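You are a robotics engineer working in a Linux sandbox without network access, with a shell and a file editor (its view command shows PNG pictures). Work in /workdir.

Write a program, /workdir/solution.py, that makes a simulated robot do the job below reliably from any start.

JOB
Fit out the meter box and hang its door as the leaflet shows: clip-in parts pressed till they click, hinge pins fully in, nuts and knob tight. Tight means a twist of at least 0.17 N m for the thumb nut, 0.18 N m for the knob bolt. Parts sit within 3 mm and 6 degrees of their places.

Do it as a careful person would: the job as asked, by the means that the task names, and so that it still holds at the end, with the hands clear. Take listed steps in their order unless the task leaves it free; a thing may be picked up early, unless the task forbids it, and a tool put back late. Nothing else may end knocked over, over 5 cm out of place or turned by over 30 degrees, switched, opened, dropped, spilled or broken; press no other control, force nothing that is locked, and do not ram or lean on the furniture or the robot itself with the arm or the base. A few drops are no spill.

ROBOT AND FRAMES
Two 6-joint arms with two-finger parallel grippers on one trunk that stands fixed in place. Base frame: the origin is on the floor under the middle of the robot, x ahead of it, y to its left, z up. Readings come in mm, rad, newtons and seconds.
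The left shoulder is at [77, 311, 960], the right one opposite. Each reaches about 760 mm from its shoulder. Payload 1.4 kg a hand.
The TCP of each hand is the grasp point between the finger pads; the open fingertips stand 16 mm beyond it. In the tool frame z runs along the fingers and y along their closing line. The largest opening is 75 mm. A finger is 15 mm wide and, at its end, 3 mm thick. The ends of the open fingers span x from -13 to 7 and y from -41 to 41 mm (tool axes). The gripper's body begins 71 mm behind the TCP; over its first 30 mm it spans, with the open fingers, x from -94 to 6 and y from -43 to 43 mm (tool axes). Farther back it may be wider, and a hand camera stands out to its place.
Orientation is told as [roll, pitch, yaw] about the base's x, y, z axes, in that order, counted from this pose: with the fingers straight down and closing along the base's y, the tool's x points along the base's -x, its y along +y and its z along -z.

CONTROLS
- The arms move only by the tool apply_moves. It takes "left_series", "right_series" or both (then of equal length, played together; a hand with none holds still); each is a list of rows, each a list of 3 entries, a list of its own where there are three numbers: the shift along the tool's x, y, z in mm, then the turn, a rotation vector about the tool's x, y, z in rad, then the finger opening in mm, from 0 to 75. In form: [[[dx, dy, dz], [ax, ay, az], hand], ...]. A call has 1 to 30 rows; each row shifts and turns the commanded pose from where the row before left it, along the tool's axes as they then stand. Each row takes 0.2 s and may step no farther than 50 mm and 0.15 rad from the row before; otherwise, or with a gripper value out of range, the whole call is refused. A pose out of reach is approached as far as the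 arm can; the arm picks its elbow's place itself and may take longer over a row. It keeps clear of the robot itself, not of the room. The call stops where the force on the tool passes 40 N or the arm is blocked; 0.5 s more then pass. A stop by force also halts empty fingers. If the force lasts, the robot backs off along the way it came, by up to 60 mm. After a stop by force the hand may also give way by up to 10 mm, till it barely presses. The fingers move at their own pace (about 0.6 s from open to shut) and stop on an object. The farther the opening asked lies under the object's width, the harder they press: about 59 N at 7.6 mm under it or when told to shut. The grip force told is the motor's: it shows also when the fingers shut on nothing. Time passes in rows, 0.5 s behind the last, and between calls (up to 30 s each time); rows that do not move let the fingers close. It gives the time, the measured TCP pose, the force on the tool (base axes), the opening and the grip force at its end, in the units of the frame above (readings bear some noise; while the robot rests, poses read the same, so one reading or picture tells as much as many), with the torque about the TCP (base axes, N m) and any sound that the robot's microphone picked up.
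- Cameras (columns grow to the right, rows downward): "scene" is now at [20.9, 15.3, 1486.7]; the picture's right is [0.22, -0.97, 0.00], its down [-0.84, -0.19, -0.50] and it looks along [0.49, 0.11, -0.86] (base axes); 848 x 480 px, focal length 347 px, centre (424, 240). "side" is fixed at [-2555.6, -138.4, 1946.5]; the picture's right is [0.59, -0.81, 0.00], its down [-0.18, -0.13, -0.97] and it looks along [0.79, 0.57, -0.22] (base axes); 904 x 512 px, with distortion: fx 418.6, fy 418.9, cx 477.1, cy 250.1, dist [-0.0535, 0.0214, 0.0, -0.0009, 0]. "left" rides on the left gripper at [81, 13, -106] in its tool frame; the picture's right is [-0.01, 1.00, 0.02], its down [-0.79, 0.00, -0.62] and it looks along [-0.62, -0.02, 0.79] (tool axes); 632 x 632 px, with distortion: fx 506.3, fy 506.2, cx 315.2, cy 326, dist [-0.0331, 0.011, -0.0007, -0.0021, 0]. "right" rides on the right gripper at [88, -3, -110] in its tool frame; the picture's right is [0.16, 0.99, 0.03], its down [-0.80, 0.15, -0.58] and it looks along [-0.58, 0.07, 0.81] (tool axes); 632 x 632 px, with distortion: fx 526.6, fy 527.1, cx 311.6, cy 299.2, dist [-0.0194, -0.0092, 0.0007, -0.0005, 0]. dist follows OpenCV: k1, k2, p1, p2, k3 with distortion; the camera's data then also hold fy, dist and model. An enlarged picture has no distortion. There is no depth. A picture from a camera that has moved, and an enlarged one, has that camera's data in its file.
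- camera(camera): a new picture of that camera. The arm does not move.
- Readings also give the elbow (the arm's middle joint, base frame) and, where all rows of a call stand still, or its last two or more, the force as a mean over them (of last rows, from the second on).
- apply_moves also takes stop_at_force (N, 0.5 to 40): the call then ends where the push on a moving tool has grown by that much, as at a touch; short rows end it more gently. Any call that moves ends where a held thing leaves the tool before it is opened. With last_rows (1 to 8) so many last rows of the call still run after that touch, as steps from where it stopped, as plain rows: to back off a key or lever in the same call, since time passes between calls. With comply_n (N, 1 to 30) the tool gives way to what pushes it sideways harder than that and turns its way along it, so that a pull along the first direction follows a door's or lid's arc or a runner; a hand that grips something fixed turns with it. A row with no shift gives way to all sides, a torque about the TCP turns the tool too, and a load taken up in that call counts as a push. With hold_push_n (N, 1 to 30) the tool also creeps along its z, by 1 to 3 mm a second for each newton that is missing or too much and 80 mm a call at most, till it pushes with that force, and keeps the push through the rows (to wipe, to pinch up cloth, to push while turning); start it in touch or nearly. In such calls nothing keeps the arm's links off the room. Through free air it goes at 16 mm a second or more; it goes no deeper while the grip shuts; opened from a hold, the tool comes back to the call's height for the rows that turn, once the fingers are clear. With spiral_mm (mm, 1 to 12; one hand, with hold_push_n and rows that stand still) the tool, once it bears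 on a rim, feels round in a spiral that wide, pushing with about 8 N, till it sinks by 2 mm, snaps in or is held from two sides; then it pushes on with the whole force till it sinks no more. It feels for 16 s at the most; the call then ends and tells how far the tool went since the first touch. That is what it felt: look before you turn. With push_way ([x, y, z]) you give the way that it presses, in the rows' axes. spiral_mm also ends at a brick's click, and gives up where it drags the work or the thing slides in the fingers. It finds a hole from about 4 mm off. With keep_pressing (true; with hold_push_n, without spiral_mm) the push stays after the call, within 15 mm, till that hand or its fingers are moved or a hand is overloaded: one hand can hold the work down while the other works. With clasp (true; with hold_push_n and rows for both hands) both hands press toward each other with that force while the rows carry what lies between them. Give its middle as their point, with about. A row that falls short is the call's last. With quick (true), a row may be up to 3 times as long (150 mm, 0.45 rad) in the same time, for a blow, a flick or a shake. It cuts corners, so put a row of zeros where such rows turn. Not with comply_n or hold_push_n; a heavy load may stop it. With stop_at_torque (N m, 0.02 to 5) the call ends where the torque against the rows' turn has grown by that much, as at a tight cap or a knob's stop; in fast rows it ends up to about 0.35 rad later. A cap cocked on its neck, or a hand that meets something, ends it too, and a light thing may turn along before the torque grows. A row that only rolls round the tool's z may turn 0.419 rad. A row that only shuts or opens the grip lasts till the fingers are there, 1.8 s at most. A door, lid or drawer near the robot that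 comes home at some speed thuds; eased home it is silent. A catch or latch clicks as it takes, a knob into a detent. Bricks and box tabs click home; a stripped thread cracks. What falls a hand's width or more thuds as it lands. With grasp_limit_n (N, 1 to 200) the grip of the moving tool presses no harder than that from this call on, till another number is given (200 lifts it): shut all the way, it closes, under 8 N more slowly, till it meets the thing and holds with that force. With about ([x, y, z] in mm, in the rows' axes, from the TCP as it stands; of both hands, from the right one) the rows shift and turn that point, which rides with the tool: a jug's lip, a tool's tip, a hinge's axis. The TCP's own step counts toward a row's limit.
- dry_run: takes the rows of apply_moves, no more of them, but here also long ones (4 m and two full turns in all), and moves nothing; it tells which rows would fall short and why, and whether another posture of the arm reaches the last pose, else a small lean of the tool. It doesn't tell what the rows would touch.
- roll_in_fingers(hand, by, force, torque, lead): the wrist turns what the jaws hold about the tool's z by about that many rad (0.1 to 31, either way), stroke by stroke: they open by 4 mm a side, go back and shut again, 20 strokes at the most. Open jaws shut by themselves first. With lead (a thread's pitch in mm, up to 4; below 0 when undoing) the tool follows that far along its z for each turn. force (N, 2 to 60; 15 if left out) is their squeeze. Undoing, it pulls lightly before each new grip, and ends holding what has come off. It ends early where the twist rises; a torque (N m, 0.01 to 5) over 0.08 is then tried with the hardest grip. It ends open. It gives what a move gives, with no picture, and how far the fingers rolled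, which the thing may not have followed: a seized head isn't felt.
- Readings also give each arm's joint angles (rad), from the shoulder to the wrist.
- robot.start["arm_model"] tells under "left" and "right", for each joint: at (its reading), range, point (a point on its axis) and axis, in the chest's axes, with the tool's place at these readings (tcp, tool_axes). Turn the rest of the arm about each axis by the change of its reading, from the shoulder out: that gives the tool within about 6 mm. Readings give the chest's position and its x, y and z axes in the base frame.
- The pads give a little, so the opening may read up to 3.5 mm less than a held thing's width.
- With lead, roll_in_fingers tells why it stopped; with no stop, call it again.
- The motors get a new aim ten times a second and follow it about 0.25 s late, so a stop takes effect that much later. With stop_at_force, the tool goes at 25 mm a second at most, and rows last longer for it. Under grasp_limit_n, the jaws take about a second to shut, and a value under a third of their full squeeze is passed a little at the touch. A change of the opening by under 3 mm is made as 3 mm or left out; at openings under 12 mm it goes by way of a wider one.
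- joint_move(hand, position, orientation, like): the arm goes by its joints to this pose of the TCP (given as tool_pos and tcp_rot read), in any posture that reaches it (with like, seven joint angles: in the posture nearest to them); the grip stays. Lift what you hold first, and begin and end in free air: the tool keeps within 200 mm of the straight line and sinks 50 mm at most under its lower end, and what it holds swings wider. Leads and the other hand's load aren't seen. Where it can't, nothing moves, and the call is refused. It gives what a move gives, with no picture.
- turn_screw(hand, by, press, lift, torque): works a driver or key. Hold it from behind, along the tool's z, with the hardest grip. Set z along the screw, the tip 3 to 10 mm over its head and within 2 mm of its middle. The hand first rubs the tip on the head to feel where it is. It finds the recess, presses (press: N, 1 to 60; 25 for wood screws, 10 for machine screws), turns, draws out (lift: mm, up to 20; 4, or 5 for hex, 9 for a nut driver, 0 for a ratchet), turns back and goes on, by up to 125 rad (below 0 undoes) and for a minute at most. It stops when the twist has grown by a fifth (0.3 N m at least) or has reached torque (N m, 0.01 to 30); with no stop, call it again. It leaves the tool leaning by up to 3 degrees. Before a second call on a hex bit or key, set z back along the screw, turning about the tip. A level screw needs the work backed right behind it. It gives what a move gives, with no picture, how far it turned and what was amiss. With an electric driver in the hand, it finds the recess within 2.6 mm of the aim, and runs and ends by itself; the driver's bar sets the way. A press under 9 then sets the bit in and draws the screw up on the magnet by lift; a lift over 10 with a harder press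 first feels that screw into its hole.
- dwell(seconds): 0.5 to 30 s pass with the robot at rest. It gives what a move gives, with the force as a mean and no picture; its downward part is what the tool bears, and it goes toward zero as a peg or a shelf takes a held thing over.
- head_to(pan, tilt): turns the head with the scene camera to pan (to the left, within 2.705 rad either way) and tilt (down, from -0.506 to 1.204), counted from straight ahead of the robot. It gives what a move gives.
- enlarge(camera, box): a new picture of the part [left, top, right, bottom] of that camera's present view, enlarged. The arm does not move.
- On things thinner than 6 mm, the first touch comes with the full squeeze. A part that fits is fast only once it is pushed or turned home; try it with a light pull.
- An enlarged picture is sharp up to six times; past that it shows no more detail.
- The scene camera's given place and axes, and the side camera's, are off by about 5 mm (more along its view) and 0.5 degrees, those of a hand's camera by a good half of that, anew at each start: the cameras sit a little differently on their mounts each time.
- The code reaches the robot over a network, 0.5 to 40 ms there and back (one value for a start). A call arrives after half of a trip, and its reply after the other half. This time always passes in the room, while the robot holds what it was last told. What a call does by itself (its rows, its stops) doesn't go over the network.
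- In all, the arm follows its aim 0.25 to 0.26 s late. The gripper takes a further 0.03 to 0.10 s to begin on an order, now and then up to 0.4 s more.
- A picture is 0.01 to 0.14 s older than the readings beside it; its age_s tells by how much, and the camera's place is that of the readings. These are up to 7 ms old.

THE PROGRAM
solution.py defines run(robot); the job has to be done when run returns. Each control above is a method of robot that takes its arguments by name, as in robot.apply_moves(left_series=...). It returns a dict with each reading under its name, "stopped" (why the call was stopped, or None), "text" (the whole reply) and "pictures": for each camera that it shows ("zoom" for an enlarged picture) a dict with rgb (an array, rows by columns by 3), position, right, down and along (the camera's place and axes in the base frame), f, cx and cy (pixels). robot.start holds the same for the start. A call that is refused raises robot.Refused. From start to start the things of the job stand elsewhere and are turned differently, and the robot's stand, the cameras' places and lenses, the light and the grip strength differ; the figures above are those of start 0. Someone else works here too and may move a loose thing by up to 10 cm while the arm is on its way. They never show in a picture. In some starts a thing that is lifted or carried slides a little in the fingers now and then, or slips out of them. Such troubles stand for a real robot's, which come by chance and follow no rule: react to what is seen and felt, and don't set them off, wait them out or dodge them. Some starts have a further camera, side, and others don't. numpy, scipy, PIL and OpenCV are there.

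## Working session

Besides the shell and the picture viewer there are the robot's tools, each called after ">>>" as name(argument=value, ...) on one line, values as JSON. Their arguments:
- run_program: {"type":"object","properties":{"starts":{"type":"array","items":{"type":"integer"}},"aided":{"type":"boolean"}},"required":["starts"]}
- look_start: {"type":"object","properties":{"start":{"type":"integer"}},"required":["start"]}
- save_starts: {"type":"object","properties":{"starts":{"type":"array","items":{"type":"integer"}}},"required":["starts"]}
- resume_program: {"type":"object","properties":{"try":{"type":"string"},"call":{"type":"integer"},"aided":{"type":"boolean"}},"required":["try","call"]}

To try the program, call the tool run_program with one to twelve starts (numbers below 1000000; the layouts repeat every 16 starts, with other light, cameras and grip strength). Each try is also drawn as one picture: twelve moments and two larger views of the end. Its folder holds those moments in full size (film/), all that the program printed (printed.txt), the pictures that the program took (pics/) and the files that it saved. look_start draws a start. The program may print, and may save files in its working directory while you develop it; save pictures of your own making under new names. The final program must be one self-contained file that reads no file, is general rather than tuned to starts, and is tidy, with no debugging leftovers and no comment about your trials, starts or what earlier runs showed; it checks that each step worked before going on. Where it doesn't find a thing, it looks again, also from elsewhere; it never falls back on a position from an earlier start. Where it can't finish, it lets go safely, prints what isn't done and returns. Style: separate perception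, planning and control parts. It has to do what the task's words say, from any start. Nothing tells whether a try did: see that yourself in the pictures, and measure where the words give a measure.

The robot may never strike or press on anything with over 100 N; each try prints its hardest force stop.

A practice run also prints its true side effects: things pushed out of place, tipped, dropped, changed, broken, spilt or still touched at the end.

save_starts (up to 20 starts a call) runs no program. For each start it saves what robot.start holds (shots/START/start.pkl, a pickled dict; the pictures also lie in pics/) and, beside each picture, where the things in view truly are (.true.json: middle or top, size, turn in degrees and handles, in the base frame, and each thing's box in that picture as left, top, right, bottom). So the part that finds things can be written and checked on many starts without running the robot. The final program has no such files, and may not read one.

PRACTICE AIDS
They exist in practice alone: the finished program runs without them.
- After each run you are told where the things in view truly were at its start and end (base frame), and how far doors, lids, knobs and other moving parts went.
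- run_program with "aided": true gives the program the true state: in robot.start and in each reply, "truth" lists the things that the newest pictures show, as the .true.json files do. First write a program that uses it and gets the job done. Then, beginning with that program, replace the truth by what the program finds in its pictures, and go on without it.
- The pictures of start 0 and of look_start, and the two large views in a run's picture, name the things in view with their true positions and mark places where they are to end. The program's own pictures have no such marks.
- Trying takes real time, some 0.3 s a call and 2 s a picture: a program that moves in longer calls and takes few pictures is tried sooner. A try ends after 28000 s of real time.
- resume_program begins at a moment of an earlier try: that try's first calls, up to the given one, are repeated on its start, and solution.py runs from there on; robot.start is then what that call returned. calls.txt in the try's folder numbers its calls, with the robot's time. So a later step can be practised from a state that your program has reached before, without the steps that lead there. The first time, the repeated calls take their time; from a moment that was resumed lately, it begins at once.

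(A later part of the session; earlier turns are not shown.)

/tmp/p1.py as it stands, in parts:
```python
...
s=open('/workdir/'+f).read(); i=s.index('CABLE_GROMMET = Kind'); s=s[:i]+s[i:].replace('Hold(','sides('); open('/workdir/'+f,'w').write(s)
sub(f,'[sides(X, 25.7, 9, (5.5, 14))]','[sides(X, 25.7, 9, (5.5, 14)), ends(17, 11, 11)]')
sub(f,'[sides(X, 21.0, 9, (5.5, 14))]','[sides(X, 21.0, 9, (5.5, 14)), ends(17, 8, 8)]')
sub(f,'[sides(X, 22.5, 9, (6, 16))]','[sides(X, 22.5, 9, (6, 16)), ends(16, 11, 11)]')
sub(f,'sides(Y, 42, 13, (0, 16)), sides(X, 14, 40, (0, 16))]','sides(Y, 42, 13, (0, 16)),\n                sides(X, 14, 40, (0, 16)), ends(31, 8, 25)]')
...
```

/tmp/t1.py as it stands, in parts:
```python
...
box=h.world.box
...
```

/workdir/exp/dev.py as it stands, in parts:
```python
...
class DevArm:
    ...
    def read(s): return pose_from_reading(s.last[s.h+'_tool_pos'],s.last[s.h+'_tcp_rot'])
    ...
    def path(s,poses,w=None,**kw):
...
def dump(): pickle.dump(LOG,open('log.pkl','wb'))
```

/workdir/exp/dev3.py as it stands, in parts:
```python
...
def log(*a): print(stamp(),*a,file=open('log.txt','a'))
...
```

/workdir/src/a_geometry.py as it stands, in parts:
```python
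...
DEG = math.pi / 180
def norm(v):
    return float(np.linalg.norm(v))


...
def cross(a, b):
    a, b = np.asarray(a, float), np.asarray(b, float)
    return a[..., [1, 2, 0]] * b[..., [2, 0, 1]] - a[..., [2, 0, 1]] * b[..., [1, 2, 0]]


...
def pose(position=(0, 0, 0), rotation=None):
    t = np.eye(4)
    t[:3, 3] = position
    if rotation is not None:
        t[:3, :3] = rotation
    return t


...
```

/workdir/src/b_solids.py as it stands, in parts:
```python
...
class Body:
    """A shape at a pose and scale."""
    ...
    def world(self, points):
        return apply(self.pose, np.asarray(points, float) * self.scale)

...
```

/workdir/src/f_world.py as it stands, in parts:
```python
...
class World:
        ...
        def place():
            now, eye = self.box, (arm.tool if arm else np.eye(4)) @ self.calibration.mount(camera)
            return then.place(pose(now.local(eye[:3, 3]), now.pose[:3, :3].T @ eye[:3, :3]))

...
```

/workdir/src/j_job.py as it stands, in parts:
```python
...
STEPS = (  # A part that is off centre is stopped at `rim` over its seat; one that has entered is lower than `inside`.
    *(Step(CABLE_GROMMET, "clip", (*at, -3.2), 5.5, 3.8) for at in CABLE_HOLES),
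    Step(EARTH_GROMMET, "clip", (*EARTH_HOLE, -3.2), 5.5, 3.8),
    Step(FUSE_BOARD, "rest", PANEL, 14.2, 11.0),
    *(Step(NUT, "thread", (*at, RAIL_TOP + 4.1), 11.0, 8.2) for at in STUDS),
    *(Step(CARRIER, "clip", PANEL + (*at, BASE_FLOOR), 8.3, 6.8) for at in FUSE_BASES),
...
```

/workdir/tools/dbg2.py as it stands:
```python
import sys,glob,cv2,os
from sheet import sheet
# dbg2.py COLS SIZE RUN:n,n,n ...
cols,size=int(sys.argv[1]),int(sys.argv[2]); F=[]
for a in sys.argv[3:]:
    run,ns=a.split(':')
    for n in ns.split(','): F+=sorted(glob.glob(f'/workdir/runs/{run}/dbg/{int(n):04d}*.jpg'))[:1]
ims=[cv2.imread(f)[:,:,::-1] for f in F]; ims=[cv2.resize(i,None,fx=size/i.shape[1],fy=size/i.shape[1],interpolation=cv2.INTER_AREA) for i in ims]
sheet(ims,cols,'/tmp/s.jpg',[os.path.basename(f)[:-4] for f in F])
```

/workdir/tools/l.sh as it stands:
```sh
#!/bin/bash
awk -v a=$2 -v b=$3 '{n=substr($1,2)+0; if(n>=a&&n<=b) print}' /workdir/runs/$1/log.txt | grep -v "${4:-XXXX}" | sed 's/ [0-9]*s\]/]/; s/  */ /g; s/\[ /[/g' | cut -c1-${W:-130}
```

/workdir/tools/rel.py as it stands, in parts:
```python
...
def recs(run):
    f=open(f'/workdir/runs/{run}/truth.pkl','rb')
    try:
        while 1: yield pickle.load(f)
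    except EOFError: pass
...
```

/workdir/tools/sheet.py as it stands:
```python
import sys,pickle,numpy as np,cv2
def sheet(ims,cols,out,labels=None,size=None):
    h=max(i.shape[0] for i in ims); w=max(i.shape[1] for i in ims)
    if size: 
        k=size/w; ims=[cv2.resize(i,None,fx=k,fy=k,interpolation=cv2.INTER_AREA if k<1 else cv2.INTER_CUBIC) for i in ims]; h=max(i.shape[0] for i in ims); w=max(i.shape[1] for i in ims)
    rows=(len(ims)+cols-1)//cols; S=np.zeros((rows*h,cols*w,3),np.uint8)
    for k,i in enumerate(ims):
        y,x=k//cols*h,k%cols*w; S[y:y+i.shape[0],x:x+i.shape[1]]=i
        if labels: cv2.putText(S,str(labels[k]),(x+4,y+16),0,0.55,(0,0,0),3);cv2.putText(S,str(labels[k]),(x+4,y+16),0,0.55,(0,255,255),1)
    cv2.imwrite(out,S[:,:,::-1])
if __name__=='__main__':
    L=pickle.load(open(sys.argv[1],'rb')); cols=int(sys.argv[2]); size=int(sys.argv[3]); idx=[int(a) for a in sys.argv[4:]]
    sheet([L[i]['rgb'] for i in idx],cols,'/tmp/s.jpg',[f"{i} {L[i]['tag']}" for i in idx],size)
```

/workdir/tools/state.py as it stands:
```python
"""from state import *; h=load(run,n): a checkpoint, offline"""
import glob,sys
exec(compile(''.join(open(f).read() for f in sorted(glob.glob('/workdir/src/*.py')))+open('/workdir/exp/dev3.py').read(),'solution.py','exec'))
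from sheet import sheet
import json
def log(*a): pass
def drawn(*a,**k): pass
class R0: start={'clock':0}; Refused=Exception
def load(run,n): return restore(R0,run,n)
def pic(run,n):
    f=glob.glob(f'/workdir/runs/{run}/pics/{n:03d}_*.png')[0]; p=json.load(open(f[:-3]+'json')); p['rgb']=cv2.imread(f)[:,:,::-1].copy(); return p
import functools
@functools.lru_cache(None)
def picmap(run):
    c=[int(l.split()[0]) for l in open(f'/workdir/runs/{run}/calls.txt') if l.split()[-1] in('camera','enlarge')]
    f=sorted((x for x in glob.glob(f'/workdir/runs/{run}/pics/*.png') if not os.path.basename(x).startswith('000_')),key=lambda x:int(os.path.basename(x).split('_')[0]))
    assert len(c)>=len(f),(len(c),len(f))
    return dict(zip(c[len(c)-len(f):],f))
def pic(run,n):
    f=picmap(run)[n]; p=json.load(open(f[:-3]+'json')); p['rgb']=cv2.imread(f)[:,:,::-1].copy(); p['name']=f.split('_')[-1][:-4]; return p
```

```bash
cd /workdir && cat > /tmp/t2.py <<'E'
import re,glob,numpy as np
rows=[]
for f in sorted(glob.glob('/workdir/runs/04[2-9]_*/log.txt')):
    L=open(f).read().split('\n')
    for i,l in enumerate(L):
        m=re.match(r'\[(\d+) \d+s\]\s+sight ([\d.]+) n(\d+) \[(.*?)\] \[(.*?)\]',l)
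        if m:
            t=np.array(m[4].split(),float); rows.append((f.split('/')[-2],int(m[1]),float(m[2]),int(m[3]),np.linalg.norm(t),L[i+1].split(']',1)[-1][:70]))
print(len(rows))
for lo,hi in((0,30),(30,60),(60,100),(100,150),(150,250),(250,499),(499,600)):
    r=[x for x in rows if lo<=x[3]<hi]; a=[x for x in r if x[2]>=.3]
    if r: print(lo,hi,len(r),'accepted',len(a),'median score %.2f'%np.median([x[2] for x in r]),'twist pct',np.percentile([x[4] for x in a] or [0],[50,90,99,100]).round(1))
for x in rows:
    if x[1]>45 and (x[4]>8 or x[2]<.3): print(x[0],x[1],x[2],x[3],round(x[4],1),re.sub(' +',' ',x[5]))
E
python3 /tmp/t2.py
```

```text
2750
0 30 209 accepted 161 median score 0.72 twist pct [0.6 2.  4.3 5.6]
30 60 299 accepted 299 median score 0.62 twist pct [ 0.9  2.5  4.6 14.3]
60 100 397 accepted 397 median score 0.58 twist pct [0.8 2.  4.1 6.7]
100 150 249 accepted 249 median score 0.59 twist pct [1.  2.2 4.4 8.5]
150 250 322 accepted 322 median score 0.59 twist pct [0.9 2.1 3.7 5.9]
250 499 622 accepted 622 median score 0.57 twist pct [0.7 1.7 3.6 7.5]
499 600 652 accepted 651 median score 0.56 twist pct [0.9 2.5 5.8 9.2]
042_start19 1226 0.0 0 0.0  part case door 0.63 n259 [ 0.2 -0.5 -0.2] [-0. -0.1 -0.1]
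042_start19 1257 0.0 0 0.0  load 0.66 n320 [0. 0. 0.] [ 0. 0.2 -0. ] w 11.1
042_start20 293 0.0 0 0.0  part fuse board 0.73 n500 [ 1.4 -2.3 -0.1] [-0.2 -0.1 0.1]
042_start20 299 0.0 0 0.0  part fuse board 0.68 n500 [0.6 0.6 0.8] [-0. -0.1 0.1]
042_start20 788 0.0 0 0.0  part neutral link 0.65 n238 [-0.5 -0.6 -0.5] [-0.2 0.3 0.2]
042_start20 1003 0.0 0 0.0  load 0.62 n389 [-0. 0.1 -0.1] [-0. -0.1 -0. ] w 11.5
042_start20 1005 0.0 0 0.0  load 0.62 n390 [-0. 0. -0.] [-0. -0. -0.] w 11.5
042_start22 665 0.59 500 9.2  depth thumb nut True 0.75 n111 [ 0.2 0.1 -0.4] [0. 0. 5.4]
042_start22 1263 0.0 0 0.0  load 0.65 n378 [-0.1 0. -0.1] [-0. -0.1 0. ] w 10.8
042_start22 1265 0.0 0 0.0  load 0.63 n375 [ 0. 0. -0.] [-0. 0. -0.] w 10.8
042_start23 740 0.0 0 0.0  part fuse carrier 0.73 n170 [ 0. -0.6 0.6] [1.6 0.4 0. ]
042_start23 745 0.0 0 0.0  part fuse carrier 0.73 n170 [0.1 1.4 0.6] [1.3 0.7 0.2]
042_start23 779 0.0 0 0.0  part fuse carrier 0.68 n171 [-0.4 0.8 -0.6] [-0.8 0.2 0.9]
042_start23 781 0.0 0 0.0  part fuse carrier 0.72 n154 [-0.6 0.2 0.9] [2. 0.4 0.1]
042_start23 788 0.0 0 0.0  part fuse carrier 0.72 n170 [0.3 0.3 0. ] [1.6 0.7 0.4]
042_start23 790 0.0 0 0.0  part fuse carrier 0.72 n170 [ 0.4 -0.3 0.2] [ 1.3 0.6 -0.1]
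042_start23 950 0.0 0 0.0  part case door 0.70 n379 [0.1 0.3 0.1] [-0. -0. 0.]
042_start23 956 0.0 0 0.0  load 0.63 n368 [ 0.2 0.1 -0.2] [-0.1 0. -0.1] w 10.8
042_start23 958 0.0 0 0.0  load 0.63 n368 [ 0. -0.1 -0. ] [-0. 0. -0.] w 10.8
044_start21 273 0.0 0 0.0  part fuse board 0.71 n500 [ 0.2 0.2 -0.2] [ 0. -0.1 0. ]
044_start21 832 0.0 0 0.0  part main switch 0.61 n206 [ 1.8 -2.4 -0.6] [-0.5 0.1 -0.6]
044_start21 835 0.0 0 0.0  part main switch 0.59 n217 [ 0. -0.2 -0.8] [0.3 0.1 0.1]
044_start21 949 0.0 0 0.0  part case door 0.70 n256 [0.4 1.3 1.1] [0.1 0. 0.3]
044_start21 951 0.0 0 0.0  part case door 0.68 n226 [-0.6 0.6 -0.1] [-0.1 -0. -0.2]
044_start21 956 0.0 0 0.0  load 0.66 n218 [-0.1 -0.1 -0. ] [ 0. -0.1 0. ] w 67.0
044_start21 958 0.0 0 0.0  load 0.65 n218 [-0. -0. 0.] [-0.1 0. 0. ] w 67.0
044_start21 960 0.0 0 0.0  load 0.61 n217 [ 0. 0. -0.] [-0. -0.4 -0. ] w 67.0
044_start21 962 0.0 0 0.0  load 0.61 n217 [0. 0. 0.] [-0. 0. -0.] w 67.0
044_start21 967 0.0 0 0.0  CHECKPOINT case door 2307s real 106s cpu
044_start24 995 0.0 0 0.0  load 0.72 n248 [ 0.2 -0.1 0.1] [0.2 0.2 0. ] w 11.6
044_start24 997 0.0 0 0.0  load 0.71 n248 [ 0. -0. 0.] [ 0. 0. -0.] w 11.6
044_start24 999 0.0 0 0.0  load 0.70 n248 [ 0. 0. -0.] [ 0.3 -0. -0.1] w 11.6
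044_start24 1001 0.0 0 0.0  load 0.70 n248 [-0. 0. 0.] [ 0.1 0.2 -0. ] w 11.6
044_start24 1006 0.0 0 0.0  CHECKPOINT case door 2280s real 105s cpu
044_start26 184 0.75 119 8.5  part thumb nut 0.40 n98 [ 5.7 -4.8 -1.7] [-1.8 -0.4 -0.5]
044_start26 916 0.29 500 3.7  load 0.43 n195 [ 0.1 -0. -0.1] [-0.1 0.6 -0.1] w 35.9
044_start26 980 0.0 0 0.0  part electric meter 0.67 n500 [ 0.1 -0.4 0.1] [0. 0. 0.1]
044_start26 1091 0.0 0 0.0  load 0.61 n390 [ 0.2 -0.2 -0.3] [-0.2 0. -0.1] w 10.8
045_start25 976 0.57 56 9.9  part neutral link 0.27 n182 [ 2.6 -7.3 -1.7] [-0.7 0.2 -0.7]
045_start25 1151 0.0 0 0.0  part case door 0.70 n300 [0.2 0.1 0. ] [-0.1 0.2 -0.1]
045_start25 1159 0.0 0 0.0  load 0.67 n326 [-0.1 -0. -0. ] [ 0. -0. 0.] w 10.9
045_start27 52 0.57 40 14.3  part fuse carrier 0.11 n198 [ 7.3 -5.3 0.4] [ 0.6 -1.4 -2.5]
045_start28 725 0.0 0 0.0  part fuse carrier 0.75 n154 [-0.9 -0.9 -0.7] [0.5 0.2 0. ]
045_start28 969 0.0 0 0.0  load 0.67 n380 [ 0.1 0.1 -0.3] [-0.2 0. -0. ] w 10.9
045_start28 971 0.0 0 0.0  load 0.67 n379 [ 0. -0. -0.2] [-0.1 -0. -0. ] w 10.9
045_start29 146 0.55 500 8.2  sight 0.59 n500 [-0. 2. 0.1] [0. 0.1 0.1]
045_start29 288 0.0 0 0.0  part fuse board 0.71 n500 [0.5 0. 0. ] [0. 0.1 0. ]
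045_start29 777 0.0 0 0.0  part fuse carrier 0.69 n170 [ 0.5 1.3 -0.3] [-2.2 -0.1 -0.1]
045_start29 780 0.0 0 0.0  part fuse carrier 0.68 n154 [-0.1 -0.1 0.5] [-1.6 -0.1 0. ]
045_start29 1390 0.0 0 0.0  load 0.70 n317 [ 0.2 -0.1 0. ] [0.1 0.1 0. ] w 11.3
045_start29 1392 0.0 0 0.0  load 0.70 n317 [0. 0. 0.] [-0. 0. -0.] w 11.3
045_start29 1394 0.0 0 0.0  load 0.70 n314 [ 0. -0. 0.] [-0.2 -0.1 -0. ] w 11.3
045_start29 1396 0.0 0 0.0  load 0.69 n315 [ 0. -0. 0.] [-0. 0. -0.1] w 11.3
045_start29 1401 0.0 0 0.0  CHECKPOINT case door 3125s real 141s cpu
```

```bash
cd /workdir && W=170 tools/l.sh 045_start29 850 1150 " sight \| recheck" | head -150
```

```text
[851] load 0.50 n187 [-2.3 1.1 2.2] [0.1 3.4 -0.5] w 9.4
[851] off [-1.8 -3.3 6.6] [-0.4 0.5 0.7] lean 12
[851] misfit 6.8 [1.8 3.3]
[853] load 0.59 n202 [-1.9 0.6 2.4] [1.2 2.2 0.1] w 9.4
[853] off [-0.6 -6.9 8.8] [-3.8 0.9 0.1] lean 11
[855] load 0.50 n210 [-1.4 0.5 1.5] [1.5 3. 0. ] w 9.4
[855] off [-0.3 1.7 9.6] [-1.4 1.3 0.3] lean 15
[855] misfit 10.3 [0.3 -1.7]
[857] load 0.50 n219 [-1.6 0.5 0.8] [2.1 6.8 -0.5] w 9.4
[857] off [-0.5 -2.1 9.2] [-1.7 1.1 -0. ] lean 16
[859] load 0.43 n222 [-1.3 0.8 2.3] [2.4 6.8 -0.5] w 9.4
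[859] off [-0.3 1.2 9. ] [0.8 1. 0.3] lean 18
[859] misfit 9.4 [0.3 -1.2]
[860] push 10 [1. -1.1 8.6] [-3.4, 1.6, 12.6]
[861] push 16 [1.6 -1.7 8.7] [-2.8, 0.6, 19.6]
[862] push 22 [0.1 -1.7 6.9] [-4.3, 2.2, 25.3]
[863] push 6 [0.8 -0.4 8.6] [-4.9, 3.1, 10.3]
[864] load 0.46 n222 [-2.4 0.7 1. ] [2. 8. -1.] w 9.4
[864] off [-0.5 0.3 9.7] [-1.9 0.7 0.2] lean 17
[864] misfit 10.4 [0.5 -0.3]
[866] load 0.41 n223 [-1.4 0.6 0.5] [2.7 7.3 -0.6] w 9.4
[866] off [-0.7 -2.9 9.3] [-2.9 1.6 -0.2] lean 19
[868] load 0.35 n200 [0. -0.5 1.3] [-0.8 -1. -0.2] w 9.4
[868] off [2.8 -1.1 10.6] [-1.1 -0.5 -0.5] lean 22
[868] misfit 11.0 [-2.8 1.1]
[870] load 0.35 n200 [0.4 0.1 1.2] [-1. -2.2 0.1] w 9.4
[870] off [1.3 -1. 10.7] [-1.3 -0.4 -0.5] lean 22
[872] load 0.39 n184 [0.1 -0.1 1.2] [-1.3 -3.7 -0.4] w 9.4
[872] off [-2.5 -1.7 6.7] [-1.2 0.2 0.2] lean 23
[872] misfit 7.2 [2.5 1.7]
[874] load 0.53 n200 [1.4 -0.8 -0.9] [-1.2 -0.9 -0.5] w 9.4
[874] off [-0.9 -1.9 9.1] [0.8 -0.3 -0.3] lean 23
[876] load 0.48 n171 [0.5 -0.2 -1. ] [-0.4 1.2 -0.6] w 9.4
[876] off [-1.4 -0.1 6.9] [-1. 0.2 -0.1] lean 22
[876] misfit 7.2 [1.4 0.1]
[877] push 10 [0.6 0.6 6.5] [1.6, -2.1, 12.5]
[878] push 16 [0.2 -0.7 6.1] [-3.3, 1.4, 18.2]
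[879] push 22 [-1.6 -0.8 4. ] [-1.6, 0.8, 25.9]
[880] push 6 [0.1 1.3 5.8] [-3.7, 2.2, 10.4]
[881] load 0.56 n159 [1.9 -0.7 -1.3] [-0.6 -1.7 -0.3] w 9.4
[881] off [-1.3 -0. 6.3] [0.2 0.2 -0.3] lean 23
[881] misfit 6.4 [1.3 0. ]
[886] home [-0.8 0.8 -0.7]
[888] push 12 [0.9 -1.6 2.9] [0.5, 0.2, 13.8]
[889] push 18 [-0.4 -2.3 1.8] [0.0, 0.1, 21.5]
[890] push 24 [-1.9 -2.2 -0.9] [-1.2, -0.1, 25.0]
[891] push 28 [-2.3 -2.3 -4.4] [0.6, -1.6, 28.3]
[892] push 32 [-2.3 -2.8 -4.2] [0.9, -2.0, 27.7]
[893] push 35 [-2. -3.2 -4.3] [0.9, -1.6, 30.1]
[894] push 6 [-0.2 -0.1 2.7] [-1.5, 0.2, 5.3]
[895] TROUBLE the fuse carrier does not click
[895] _run_module_as_main:203 _run_code:88 <module>:75 run:2761 run:2680 persist:2471 carry_out:2512 fit:2541 clip_in:2602 
[907] jig 0.59 n1200 [0.1 -0. 0. ] [0. 0. 0.] [475.84 132.67 766.72 -1.78 0.95]
[919] survey missing []
[921] part fuse carrier 0.48 n210 [-6. -4.8 -0.1] [-2.5 -1. -0.6]
[928] home [-2.6 1.1 1.1]
[929] part fuse carrier 0.47 n210 [-0.8 0.2 0.2] [-1.4 0.4 -0.1]
[932] load 0.49 n205 [-1.3 -7.2 -3.6] [1.8 -0.4 0. ] w 28.3
[932] pick fuse carrier left 28.6 reads 28.3 lean 9 grip 51.5 tip [2.4 -1.1 24. ] plan [-0.3 0. 20.9]
[934] load 0.45 n210 [-1.8 -10.9 -2.8] [-2.1 0.4 -0.1] w 28.3
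[934] off [-4.4 0.3 15.9] [-0.2 4.6 0.2] lean 8
[936] load 0.49 n210 [-0.8 -7.5 -2.1] [-1.9 -0.1 -0.2] w 28.3
[936] off [5.7 0.2 11.6] [0.3 -5.1 0.1] lean 12
[938] load 0.39 n177 [-0.2 -1.6 -0.6] [-10.9 2.1 0.1] w 28.1
[938] off [4.2 0.3 2.7] [-0.1 -7.7 0.2] lean 7
[938] misfit 3.7 [-4.2 -0.3]
[939] push 10 [-2. -3.1 1.4] [-3.1, 1.4, 9.5]
[940] push 16 [0. -3.8 -0.2] [3.1, -3.2, 18.7]
[941] push 22 [-0.8 -3.6 -0.4] [1.3, -2.0, 19.9]
[942] push 6 [-2.1 0.1 -0.4] [-3.1, 1.2, 1.3]
[943] load 0.19 n209 [-0.4 -4.8 -3.8] [-5.8 1.1 0. ] w 27.8
[943] off [2.3 -0.1 -0.2] [0.1 -2.1 0. ] lean 1
[943] misfit 0.1 [-2.3 0.1]
[950] home [-0.2 2.5 0.4]
[952] push 12 [0.1 -1. 1.2] [-2.6, 0.4, 13.2]
[953] push 18 [0.4 -2.5 1.2] [1.8, -2.7, 21.2]
[954] push 24 [-1.6 -2.1 -0.5] [-2.0, -1.5, 26.1]
[955] push 28 [-2.1 -2.2 -5. ] [1.3, -3.0, 28.5]
[956] push 32 [-2.1 -2.6 -3.5] [0.9, -3.4, 27.3]
[957] push 35 [-2.6 -2.4 -5.7] [1.9, -2.9, 29.2]
[958] push 6 [-0.2 -3.3 -0.8] [5.1, -3.1, 9.0]
[959] TROUBLE the fuse carrier does not click
[959] _run_module_as_main:203 _run_code:88 <module>:75 run:2761 run:2680 persist:2471 carry_out:2512 fit:2541 clip_in:2602 
[973] jig 0.58 n1200 [-0. -0.1 0. ] [0. 0. 0.] [475.69 132.85 766.72 -1.78 0.95]
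[985] survey missing []
[988] part fuse carrier 0.53 n84 [-5.6 5.6 0.3] [3.1 -0.1 -2.5]
[990] home [-0.1 -0.6 0.6]
[991] part fuse carrier 0.51 n89 [-0.7 -1.6 0.9] [5.6 -2.3 2.2]
[993] home [0.8 -0.8 -0.7]
[994] part fuse carrier 0.53 n83 [1.5 3.2 0.2] [1.6 -0.6 0.3]
[998] home [0.5 1.1 -1.6]
[999] part fuse carrier 0.55 n85 [-0.6 0.2 0. ] [1.4 -0.6 0.4]
[1000] TROUBLE the fingers shut to 38.9 mm on the 28.6 mm of the fuse carrier
[1000] <module>:75 run:2761 run:2680 persist:2471 carry_out:2512 fit:2534 fetch:2524 bring:2363 pick:2218 
[1014] jig 0.57 n1200 [-0. -0.1 0. ] [0. 0. 0.] [475.69 132.84 766.72 -1.78 0.95]
[1026] find fuse carrier [(0.32, array([500., 40., 800.]))]
[1026] find fuse carrier [(0.32, array([500., 40., 800.]))]
[1026] survey missing []
[1028] part fuse carrier 0.42 n155 [-2.3 -4.1 -0.7] [-1. -1.2 1.8]
[1035] home [1.8 0.2 16. ]
[1036] part fuse carrier 0.34 n148 [0.7 -0.5 -0.7] [0.8 -1.4 0.5]
[1042] home [3.9 2.1 15. ]
[1043] part fuse carrier 0.28 n146 [-0.6 -4. -0.1] [-1.5 -0.9 0.7]
[1049] home [4.4 2.4 15.2]
[1050] part fuse carrier 0.32 n147 [1. -0.1 -0.7] [0.6 -1. -0.1]
[1050] TROUBLE the fingers don't get round the fuse carrier
[1050] run:2761 run:2680 persist:2471 carry_out:2512 fit:2534 fetch:2524 bring:2363 pick:2215 straddle:2240 
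[1063] jig 0.57 n1200 [0. -0.1 0. ] [0. 0. 0.] [475.86 133.01 766.72 -1.78 0.95]
[1075] find fuse carrier [(0.45, array([498., 35., 799.]))]
[1075] find fuse carrier [(0.45, array([498., 35., 799.]))]
[1075] survey missing []
[1078] part fuse carrier 0.43 n119 [4. 5.5 -0.3] [2.2 2.2 -1.2]
[1082] home [-0.3 -1. 0.4]
[1083] part fuse carrier 0.27 n89 [-1. 5. 0.] [0.1 0.8 -1.2]
[1084] TROUBLE the fingers shut to 38.6 mm on the 28.6 mm of the fuse carrier
[1084] <module>:75 run:2761 run:2680 persist:2471 carry_out:2512 fit:2534 fetch:2524 bring:2363 pick:2218 
[1097] jig 0.57 n1200 [0. -0.1 0. ] [0. 0. 0.] [475.85 133. 766.72 -1.78 0.95]
[1109] find fuse carrier [(0.37, array([502., 41., 799.]))]
[1109] find fuse carrier [(0.37, array([502., 41., 799.]))]
[1109] survey missing []
[1112] part fuse carrier 0.43 n156 [-0.5 6.2 -0.4] [-4.2 1.5 -1.5]
[1115] home [1. -0.5 0.5]
[1116] part fuse carrier 0.45 n155 [-1. 0.7 0.2] [-4.1 4.2 -1.8]
[1117] home [0.9 -1. -0.1]
[1118] part fuse carrier 0.47 n182 [-0.4 1.2 -0.1] [-0.8 2.3 1.4]
[1119] TROUBLE the fingers shut to 0.0 mm on the 10.5 mm of the fuse carrier
[1119] <module>:75 run:2761 run:2680 persist:2471 carry_out:2512 fit:2534 fetch:2524 bring:2363 pick:2218 
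[1130] jig 0.57 n1200 [0. -0.1 0. ] [0. 0. 0.] [475.85 132.99 766.72 -1.78 0.95]
[1142] find fuse carrier [(0.45, array([501., 36., 799.]))]
[1142] find fuse carrier [(0.45, array([501., 36., 799.]))]
[1142] survey missing []
[1145] part fuse carrier 0.50 n170 [-0.1 -0.1 -0.8] [2.5 0.5 1.2]
[1150] home [1.3 0.3 -0.8]
```

```bash
cd /workdir && W=170 tools/l.sh 045_start28 285 345 "recheck"; W=250 tools/l.sh 045_start25 822 840; for r in 045_start25 045_start28 045_start29; do grep " jig " runs/$r/log.txt | awk '{print $1,$(NF-4),$(NF-3),$(NF-1)}' | tr -d '[' | awk '{if(NR==1||($2-x)^2+($3-y)^2>25){printf "%s:(%d,%d,%s) ",$1,$2,$3,$4}; x=$2;y=$3}'; echo; done
```

```text
[285] CHECKPOINT earth grommet 596s real 59s cpu
[289] jig 0.69 n1200 [-0.2 0.3 0. ] [0. 0. 0.] [468.94 168.61 765.4 -1.5 0.93]
[291] sight 0.61 n214 [0.2 1.8 1. ] [0.3 -0. -0.1]
[291] part fuse board 0.76 n500 [1.8 -2. 0. ] [-0.2 -0.2 0.2]
[293] home [-0.2 -0.8 -1. ]
[294] sight 0.65 n99 [-0.1 0.7 0.4] [-0. -0.1 0.1]
[294] part fuse board 0.72 n500 [0.5 -1.1 -0.2] [-0. -0. -0.1]
[297] load 0.73 n500 [-0.3 0.6 -0.2] [0.1 -0.1 0.1] w 49.3
[297] pick fuse board right 48.4 reads 49.3 lean 37 grip 51.2 tip [28. 23.4 9.1] plan [28.6 23.6 10.7]
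[300] sight 0.54 n114 [1.3 0.3 0.5] [-0.1 -0.1 -0.1]
[300] load 0.73 n500 [-0. 0.2 -0. ] [0.1 -0. -0. ] w 49.3
[300] off [2.9 -5.5 22.7] [-1.1 -0.7 0.2] lean 36
[305] sight 0.52 n339 [-0.3 0.6 0.5] [-0.1 0. 0.1]
[305] part fuse board 0.08 n500 [3. 1.4 0.5] [-0.1 0.1 1. ]
[305] find fuse board [(0.07, array([457., 114., 781.]))]
[305] TROUBLE the fuse board is no longer where it was
[305] <module>:75 run:2761 run:2680 persist:2471 carry_out:2512 fit:2534 fetch:2524 bring:2368 put:2271 look_at:2282 
[315] jig 0.51 n1200 [-0.2 -0.3 0. ] [0. 0. 0.] [469.31 168.4 765.4 -1.5 0.93]
[327] find fuse board [(0.31, array([447., 126., 816.]))]
[327] find fuse board [(0.31, array([447., 126., 816.]))]
[327] survey missing []
[329] sight 0.66 n500 [-0.5 1.1 0.5] [0.1 0.1 -0. ]
[329] part fuse board 0.77 n500 [0. -0.2 0.8] [-0.1 0. -0.1]
[331] home [-0.3 0.1 -0.9]
[332] sight 0.63 n458 [-0.7 -0.2 0.1] [0.1 0.1 -0. ]
[332] part fuse board 0.75 n500 [-0.2 -0.1 0.1] [0.1 0. -0.1]
[335] load 0.75 n500 [0.2 0.1 0.1] [0.1 -0.1 -0. ] w 49.3
[335] pick fuse board left 48.4 reads 49.3 lean 8 grip 51.1 tip [29.9 23.6 7.3] plan [29.1 23.6 8.8]
[338] sight 0.63 n246 [0. -1. 0.3] [-0. -0.1 0.2]
[338] load 0.75 n500 [-0.1 0.1 0. ] [-0. -0. 0.] w 49.3
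[338] off [-2. -1.6 15. ] [-0.6 0.4 -0.2] lean 14
[340] sight 0.58 n234 [-0. 0.3 0.4] [0.1 0. 0.1]
[340] load 0.74 n500 [-0. 0. 0.] [0. -0. 0.] w 49.3
[340] off [-1.2 -2.8 18. ] [-0.9 0.3 0.3] lean 14
[342] sight 0.56 n210 [-0.3 0.9 0.1] [0.3 0. 0.1]
[342] load 0.75 n500 [-0. 0.1 0.1] [-0.7 -0.1 0. ] w 49.3
[342] off [0.5 -0.9 -0.4] [-0.2 -0.4 -0.4] lean 14
[342] misfit 0.6 [0.5 -0.9]
[343] push 8 [-1. -1. -0.4] [-4.9, 3.0, 5.7]
[344] sight 0.53 n208 [-0.1 0.1 -0. ] [-0. -0.1 0.1]
[344] load 0.74 n500 [-0. 0.1 0.1] [-0. -0. 0.] w 49.3
[344] off [0.7 -0.7 -0.1] [-0.2 -0.4 -0.3] lean 14
[344] misfit 0.9 [0.7 -0.7]
[823] sight 0.71 n19 [-0.4 0. -0. ] [0. 0. -0.]
[823] part fuse carrier 0.79 n154 [0.7 -2.5 -0.8] [-0.3 -0. 0.3]
[823] part main switch 0.00 n0 [0. 0. 0.] [0. 0. 0.]
[826] home [0.2 -0. -0.6]
[827] sight 0.76 n16 [0.1 0.1 -0. ] [0.1 0.1 0.2]
[827] part fuse carrier 0.73 n154 [0.1 -0.1 -0.4] [0.4 -0.9 0. ]
[830] load 0.73 n139 [-0.3 -0.4 -1.6] [-4.4 3.8 0.1] w 38.4
[830] pick fuse carrier left 39.2 reads 38.4 lean 30 grip 57.8 tip [1.1 0. 8.6] plan [0. 0. 7.5]
[833] sight 0.78 n61 [-1.4 0.1 -0.2] [0.1 0.3 -0.1]
[833] load 0.38 n188 [-0.6 0.3 -0.1] [1. 1.5 0. ] w 38.4
[833] off [-1.3 -0.8 24.3] [-0.5 0.6 0.4] lean 66
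[834] TROUBLE left hand out of reach, approached as far as the arm can: row 9 (row 9: the arm would meet the robot
[834] 's body; short by 4.0 mm and 0.017 rad) persist:2471 carry_out:2512 fit:2534 fetch:2524 bring:2368 put:2270 lower:2264 follow:2081 drive:2132 
91:(568,143,-1.55) 174:(470,143,-1.56) 1480:(571,145,-1.55) 
70:(606,178,-1.49) 197:(469,168,-1.5) 1266:(600,180,-1.48) 
71:(633,147,-1.59) 182:(475,132,-1.78) 1695:(628,119,-1.61) 
```

```bash
cd /workdir && W=170 tools/l.sh 045_start29 800 851 "recheck" | tail -32; cd tools; python3 dbg2.py 3 520 045_start29:842,845,849,851,859,881; cat zoom.py
```

```text
[815] sight 0.84 n38 [-0.8 -0.2 -0.5] [-0. 0.1 -0. ]
[815] part fuse carrier 0.65 n220 [-1.2 0.7 0.8] [0.5 0.6 0.3]
[817] sight 0.87 n30 [1. -0.5 0.5] [-0. -0.1 -0.1]
[817] part fuse carrier 0.68 n154 [-0.3 0.1 0.5] [1.1 0. 0.2]
[820] home [1.3 0.7 -1.1]
[821] sight 0.90 n22 [0. 0.5 -0.1] [0. 0. 0.]
[821] part fuse carrier 0.69 n154 [-0.1 0.3 0.6] [0.5 -0.1 0. ]
[824] load 0.53 n192 [0.4 -0.6 -2.6] [6.6 -0.1 0.2] w 39.3
[824] pick fuse carrier right 40.1 reads 39.3 lean 38 grip 52.1 tip [2. -0.1 7.1] plan [0. 0. 7.6]
[827] sight 0.54 n241 [-0.4 -1. -1.4] [-0.2 -0.2 0.1]
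[827] load 0.46 n142 [0.7 0.5 -0.5] [-0.8 2. -0.1] w 39.3
[827] off [0.4 -1.2 26.7] [-1.8 -1.2 -0.3] lean 53
[832] sight 0.56 n267 [0.3 -1.2 0.8] [0.1 -0.2 0.1]
[832] part fuse carrier 0.66 n183 [1.5 1.7 -0.3] [0.1 0.4 2.2]
[837] jig 0.59 n1200 [0.1 -0.5 0. ] [0. 0. -0.] [475.84 132.72 766.72 -1.78 0.95]
[839] sight 0.60 n234 [-0.5 -0.1 0.5] [0. 0.1 -0.1]
[839] part fuse carrier 0.58 n250 [-1.8 -1.6 0.2] [0. 0.4 -1.9]
[841] home [-0.4 0.1 -0.5]
[842] sight 0.64 n137 [0.3 0.3 -0.1] [-0. 0. 0.1]
[842] part fuse carrier 0.48 n250 [0.1 0.3 0.2] [0. 0.3 0.1]
[845] load 0.42 n178 [0.5 -0.2 0.5] [1.6 0.7 -0.4] w 9.7
[845] pick fuse carrier left 10.5 reads 9.7 lean 14 grip 52.3 tip [-0.3 -0.1 20.1] plan [0. -0.5 21. ]
[847] sight 0.56 n500 [0.4 -0.1 0.9] [0.1 -0. 0. ]
[847] load 0.47 n176 [-0.4 -0. -0. ] [-0.2 -0.9 0.4] w 9.7
[847] off [0.2 -0.4 18.8] [0.5 0.2 0.5] lean 14
[849] sight 0.53 n500 [-0.1 -0.1 -0.3] [0.1 0. 0. ]
[849] load 0.48 n168 [-0.1 0. -0.2] [-0.3 -1.3 -0.1] w 9.7
[849] off [1.1 1.7 13.8] [1.1 -0.2 -0. ] lean 13
[851] sight 0.53 n500 [0.3 -0.8 -0.1] [0. -0. -0.]
[851] load 0.50 n187 [-2.3 1.1 2.2] [0.1 3.4 -0.5] w 9.4
[851] off [-1.8 -3.3 6.6] [-0.4 0.5 0.7] lean 12
[851] misfit 6.8 [1.8 3.3]
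"""zoom.py COLS RUN:n,n@x,y,r ... : crops of raw pictures"""
from state import *
ims=[];L=[]
for a in sys.argv[2:]:
    a,w=a.split('@'); x,y,r=map(int,w.split(',')); run,ns=a.split(':')
    for n in ns.split(','):
        im=View(pic(run,int(n))).rgb[max(y-r,0):y+r,max(x-r,0):x+r]; ims.append(cv2.resize(im,(380,380),interpolation=cv2.INTER_CUBIC)); L.append(run[-2:]+' '+n)
sheet(ims,int(sys.argv[1]),'/tmp/s.jpg',L)
```

View /tmp/s.jpg

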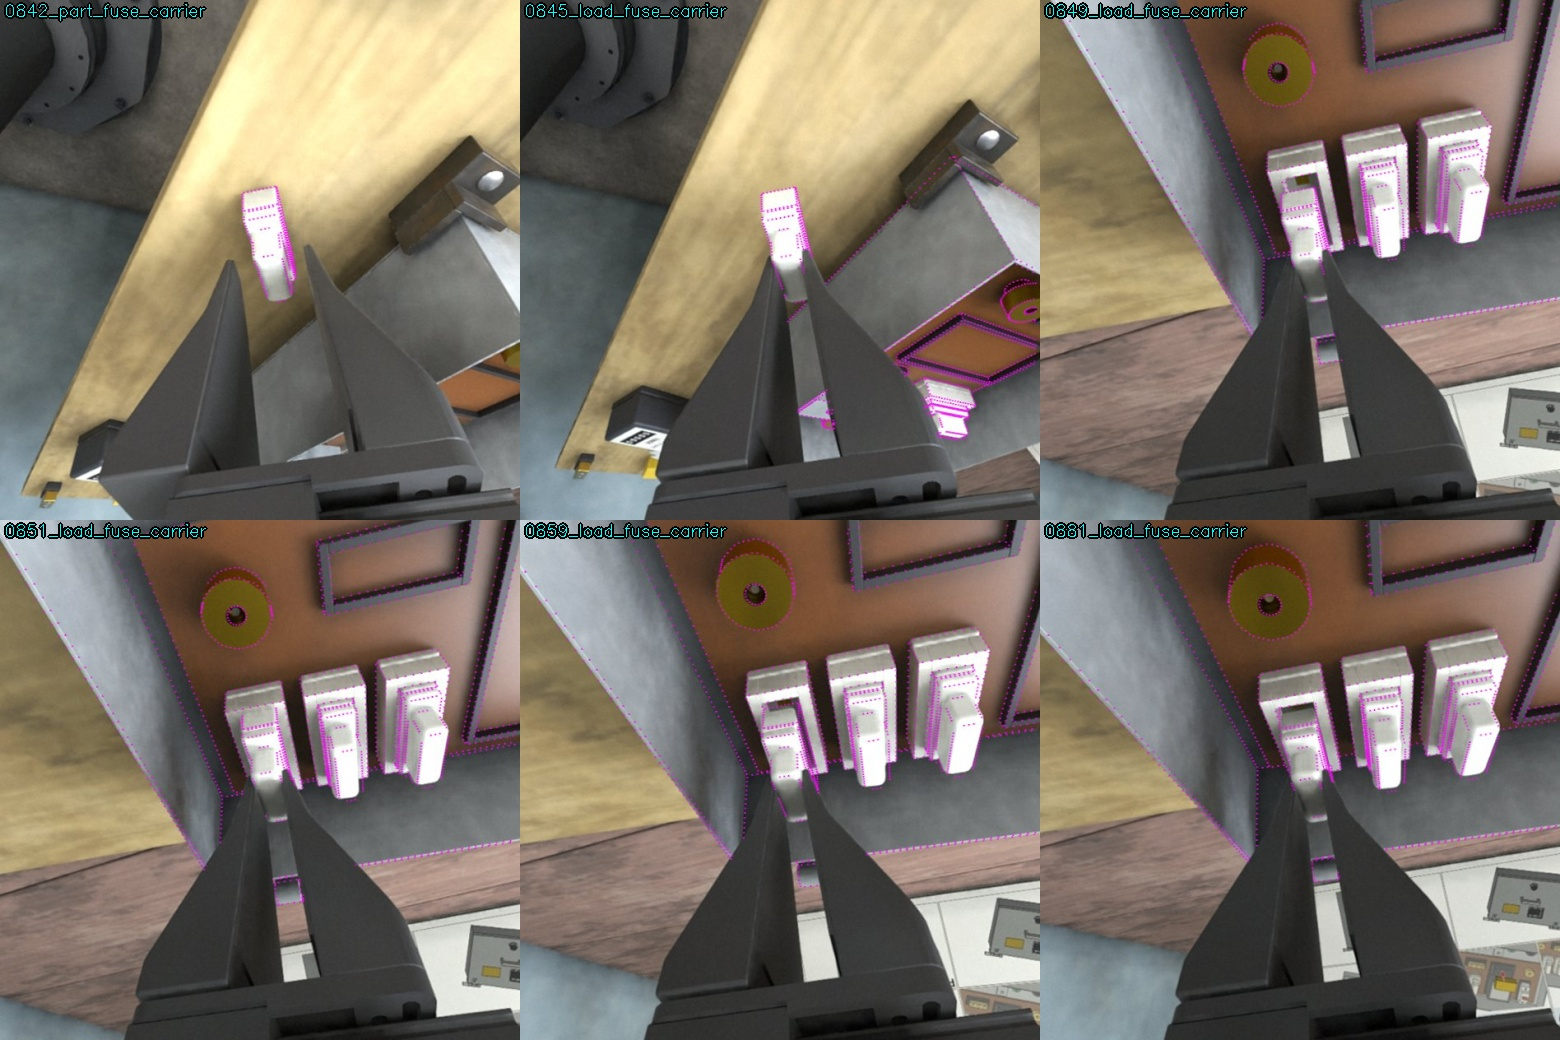

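```bash
cd /workdir/tools && cat > lt.py <<'E'
"""lt.py RUN lo hi name: true offset of the moving part from where it finally sits (box axes) beside the logged estimate"""
import pickle,sys,re,numpy as np
run,lo,hi,name=sys.argv[1],int(sys.argv[2]),int(sys.argv[3]),sys.argv[4]
f=open(f'/workdir/runs/{run}/truth.pkl','rb'); T={}
try:
    while 1: n,t=pickle.load(f); T[n]=t
except EOFError: pass
offs={int(m[1]):re.sub(' +',' ',m[2]) for m in re.finditer(r'\[(\d+) \d+s\]\s+off (.*)',open(f'/workdir/runs/{run}/log.txt').read())}
for n in sorted(T):
    if lo<=n<=hi and n in offs:
        c=[x for x in T[n] if name in x['name']]; b=[x for x in T[n] if x['name']=='fuse board']
        if not b: continue
        a=np.radians(b[0]['yaw']); R=np.array([[np.cos(a),-np.sin(a),0],[np.sin(a),np.cos(a),0],[0,0,1]])
        print(n,[(((np.array(x['centre'])-b[0]['centre'])@R).round(1).tolist(),round(x['tilt'],1)) for x in c],offs[n])
E
python3 lt.py 045_start29 845 945 carrier
```

```text
847 [([92.1, 23.7, 43.0], 1), ([61.3, 24.3, 15.0], 4), ([29.7, 23.7, 15.0], 1)] [ 0.2 -0.4 18.8] [0.5 0.2 0.5] lean 14
849 [([92.9, 24.9, 30.0], 1), ([61.3, 24.3, 15.0], 4), ([29.7, 23.7, 15.0], 1)] [ 1.1 1.7 13.8] [ 1.1 -0.2 -0. ] lean 13
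851 [([90.8, 20.3, 23.0], 3), ([61.3, 24.3, 15.0], 4), ([29.7, 23.7, 15.0], 1)] [-1.8 -3.3 6.6] [-0.4 0.5 0.7] lean 12
853 [([92.7, 20.7, 23.0], 4), ([61.3, 24.3, 15.0], 4), ([29.7, 23.7, 15.0], 1)] [-0.6 -6.9 8.8] [-3.8 0.9 0.1] lean 11
855 [([93.0, 29.0, 24.0], 1), ([61.3, 24.3, 15.0], 4), ([30.7, 23.9, 15.0], 1)] [-0.3 1.7 9.6] [-1.4 1.3 0.3] lean 15
857 [([92.4, 26.8, 25.0], 2), ([61.3, 24.3, 15.0], 4), ([30.7, 23.9, 15.0], 1)] [-0.5 -2.1 9.2] [-1.7 1.1 -0. ] lean 16
859 [([93.2, 28.0, 24.0], 4), ([61.3, 24.3, 15.0], 4), ([30.5, 24.9, 15.0], 1)] [-0.3 1.2 9. ] [0.8 1. 0.3] lean 18
864 [([93.2, 28.0, 24.0], 5), ([61.3, 24.3, 15.0], 4), ([30.5, 24.9, 15.0], 1)] [-0.5 0.3 9.7] [-1.9 0.7 0.2] lean 17
866 [([93.6, 26.0, 24.0], 6), ([61.3, 24.3, 15.0], 4), ([30.5, 24.9, 15.0], 1)] [-0.7 -2.9 9.3] [-2.9 1.6 -0.2] lean 19
868 [([94.4, 27.2, 26.0], 9), ([60.3, 24.1, 15.0], 3), ([29.5, 24.7, 15.0], 1)] [ 2.8 -1.1 10.6] [-1.1 -0.5 -0.5] lean 22
870 [([93.2, 28.0, 26.0], 9), ([60.3, 24.1, 15.0], 3), ([29.5, 24.7, 15.0], 1)] [ 1.3 -1. 10.7] [-1.3 -0.4 -0.5] lean 22
872 [([89.3, 27.2, 22.0], 9), ([60.3, 24.1, 15.0], 3), ([29.5, 24.7, 15.0], 1)] [-2.5 -1.7 6.7] [-1.2 0.2 0.2] lean 23
874 [([90.5, 26.4, 24.0], 9), ([60.3, 24.1, 15.0], 3), ([29.5, 24.7, 15.0], 1)] [-0.9 -1.9 9.1] [ 0.8 -0.3 -0.3] lean 23
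876 [([90.1, 28.3, 22.0], 8), ([60.3, 24.1, 15.0], 3), ([29.5, 24.7, 15.0], 1)] [-1.4 -0.1 6.9] [-1. 0.2 -0.1] lean 22
881 [([90.1, 28.3, 22.0], 9), ([60.3, 24.1, 15.0], 3), ([29.5, 24.7, 15.0], 1)] [-1.3 -0. 6.3] [ 0.2 0.2 -0.3] lean 23
934 [([82.5, 25.7, 44.0], 6), ([61.3, 24.3, 15.0], 3), ([29.7, 23.7, 15.0], 1)] [-4.4 0.3 15.9] [-0.2 4.6 0.2] lean 8
936 [([85.6, 25.4, 33.0], 6), ([61.3, 24.3, 15.0], 3), ([29.7, 23.7, 15.0], 1)] [ 5.7 0.2 11.6] [ 0.3 -5.1 0.1] lean 12
938 [([79.5, 25.1, 26.0], 5), ([61.3, 24.3, 15.0], 3), ([29.7, 23.7, 15.0], 1)] [4.2 0.3 2.7] [-0.1 -7.7 0.2] lean 7
943 [([79.0, 22.9, 25.0], 12), ([61.3, 24.3, 15.0], 3), ([29.7, 23.7, 15.0], 1)] [ 2.3 -0.1 -0.2] [ 0.1 -2.1 0. ] lean 1
```

```bash
cd /workdir/tools && export OMP_NUM_THREADS=1 && cat > b_load.py <<'E'
"""collects hold sequences at the seats (views, logged estimate, truth) -> data/loads.pkl"""
from state import *
out=[]
for run in sorted(os.path.basename(r) for r in glob.glob('/workdir/runs/04[245]_*')):
    if not os.path.exists(f'/workdir/runs/{run}/truth.pkl'): continue
    f=open(f'/workdir/runs/{run}/truth.pkl','rb'); T={}
    try:
        while 1: n,t=pickle.load(f); T[n]=t
    except EOFError: pass
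    txt=open(f'/workdir/runs/{run}/log.txt').read()
    cps=[(int(m[1]),m[2]) for m in re.finditer(r'\[(\d+) \d+s\] CHECKPOINT (.*?) \d+s real',txt)]
    offs={int(m[1]):(np.array(m[2].split(),float),np.array(m[3].split(),float)) for m in re.finditer(r'\[(\d+) \d+s\]\s+off \[(.*?)\] \[(.*?)\]',txt)}
    ws={int(m[1]):float(m[2]) for m in re.finditer(r'\[(\d+) \d+s\]\s+load .* w ([\d.]+)',txt)}
    picks=[int(m[1]) for m in re.finditer(r'\[(\d+) \d+s\] pick ',txt)]
    mis=[int(m[1]) for m in re.finditer(r'\[(\d+) \d+s\]\s+misfit ',txt)]
    pushes=[int(m[1]) for m in re.finditer(r'\[(\d+) \d+s\]\s+push ',txt)]
    for k,((a,_),(b,name)) in enumerate(zip(cps[1:],cps[2:])):
        if name=='end': continue
        for p,q in zip(picks,picks[1:]+[9999]):
            if a<p<b and any(p<m<min(q,b) for m in mis):
                ns=[n for n in offs if p<n<min(q,b)]
                def near(n,to): 
                    c=[np.array(x['centre']) for x in T.get(n,[]) if x['name']==name]
                    return min(c,key=lambda c:norm(c-to)) if c else None
                h=load(run,a); st=STEPS[k]; place=h.world.box.place(pose(st.seat,st.turn)); mid=Body(st.kind.shape,place,h.world.box.scale).middle
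                fin=[c for n in sorted(T) if b<=n<b+120 for c in [near(n,mid)] if c is not None and norm(c-mid)<22]
                fin=np.mean(fin,0) if fin else None
                R=h.world.box.pose[:3,:3]
                tru=[None if fin is None or near(n,fin+R@offs[n][0]) is None else (near(n,fin+R@offs[n][0])-fin)@R for n in ns]
                est=[offs[n][0]+cross(offs[n][1]*DEG,(mid-place[:3,3])@R) for n in ns]
                out.append(dict(run=run,cp=a,k=k,name=name,pick=p,ns=ns,offs=[offs[n] for n in ns],ws=[ws[n] for n in [p]+ns],tru=tru,est=est,pushed=[n-1 in pushes for n in ns]))
pickle.dump(out,open('/workdir/data/loads.pkl','wb'))
for name in dict.fromkeys(s['name'] for s in out):
    E=[(s,np.array([e-t for e,t in zip(s['est'],s['tru']) if t is not None and i>=2] or np.zeros((0,3)))) for s in out if s['name']==name for i in [2]]
    E=[(s,np.array([e-t for i,(e,t) in enumerate(zip(s['est'],s['tru'])) if t is not None and i>=2]).reshape(-1,3)) for s in out if s['name']==name]
    a=np.vstack([e for _,e in E]); print(name,len(E),len(a),'rms',np.sqrt((a**2).mean(0)).round(1) if len(a) else '',[(s['run'][-2:],s['pick'],round(np.linalg.norm(e[:,:2],axis=1).max(),1),len(s['ns'])) for s,e in E if len(e) and np.linalg.norm(e[:,:2],axis=1).max()>2.2])
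E
python3 b_load.py | sed 's/np.float64//g'
```

```text
cable grommet 20 28 rms [0.4 0.4 0.6] []
earth grommet 10 20 rms [0.3 0.5 0.7] []
fuse board 10 22 rms [0.9 0.6 0.6] []
thumb nut 20 40 rms [0.8 1.2 0.6] [('22', 451, (2.3), 3), ('26', 434, (2.9), 7), ('25', 326, (2.5), 3)]
fuse carrier 33 85 rms [2.3 2.3 1.8] [('22', 933, (3.8), 27), ('23', 793, (2.3), 4), ('21', 791, (3.0), 5), ('29', 845, (5.0), 15), ('29', 932, (13.8), 4)]
neutral link 10 12 rms [0.6 0.6 0.7] []
main switch 11 24 rms [0.6 2.6 0.9] [('19', 1110, (2.5), 7), ('20', 839, (4.1), 12), ('26', 958, (2.3), 3)]
electric meter 10 13 rms [1.  0.7 0.8] []
terminal cover 10 10 rms [0.4 0.6 0.8] []
case door 10 22 rms [0.9 0.5 0.7] [('23', 953, (2.3), 4), ('21', 954, (2.4), 4)]
hinge pin 27 272 rms [1.7 2.2 1.9] [('19', 1297, (2.6), 10), ('20', 1116, (2.3), 25), ('20', 1244, (2.2), 9), ('22', 1345, (3.7), 26), ('23', 978, (12.3), 14), ('23', 1129, (4.1), 25), ('23', 1305, (7.1), 16), ('21', 979, (2.3), 11), ('21', 1036, (4.9), 25), ('24', 1042, (4.0), 5), ('25', 1207, (3.4), 13), ('28', 1033, (2.6), 9)]
knob bolt 9 0 rms  []
sight window 9 0 rms  []
```

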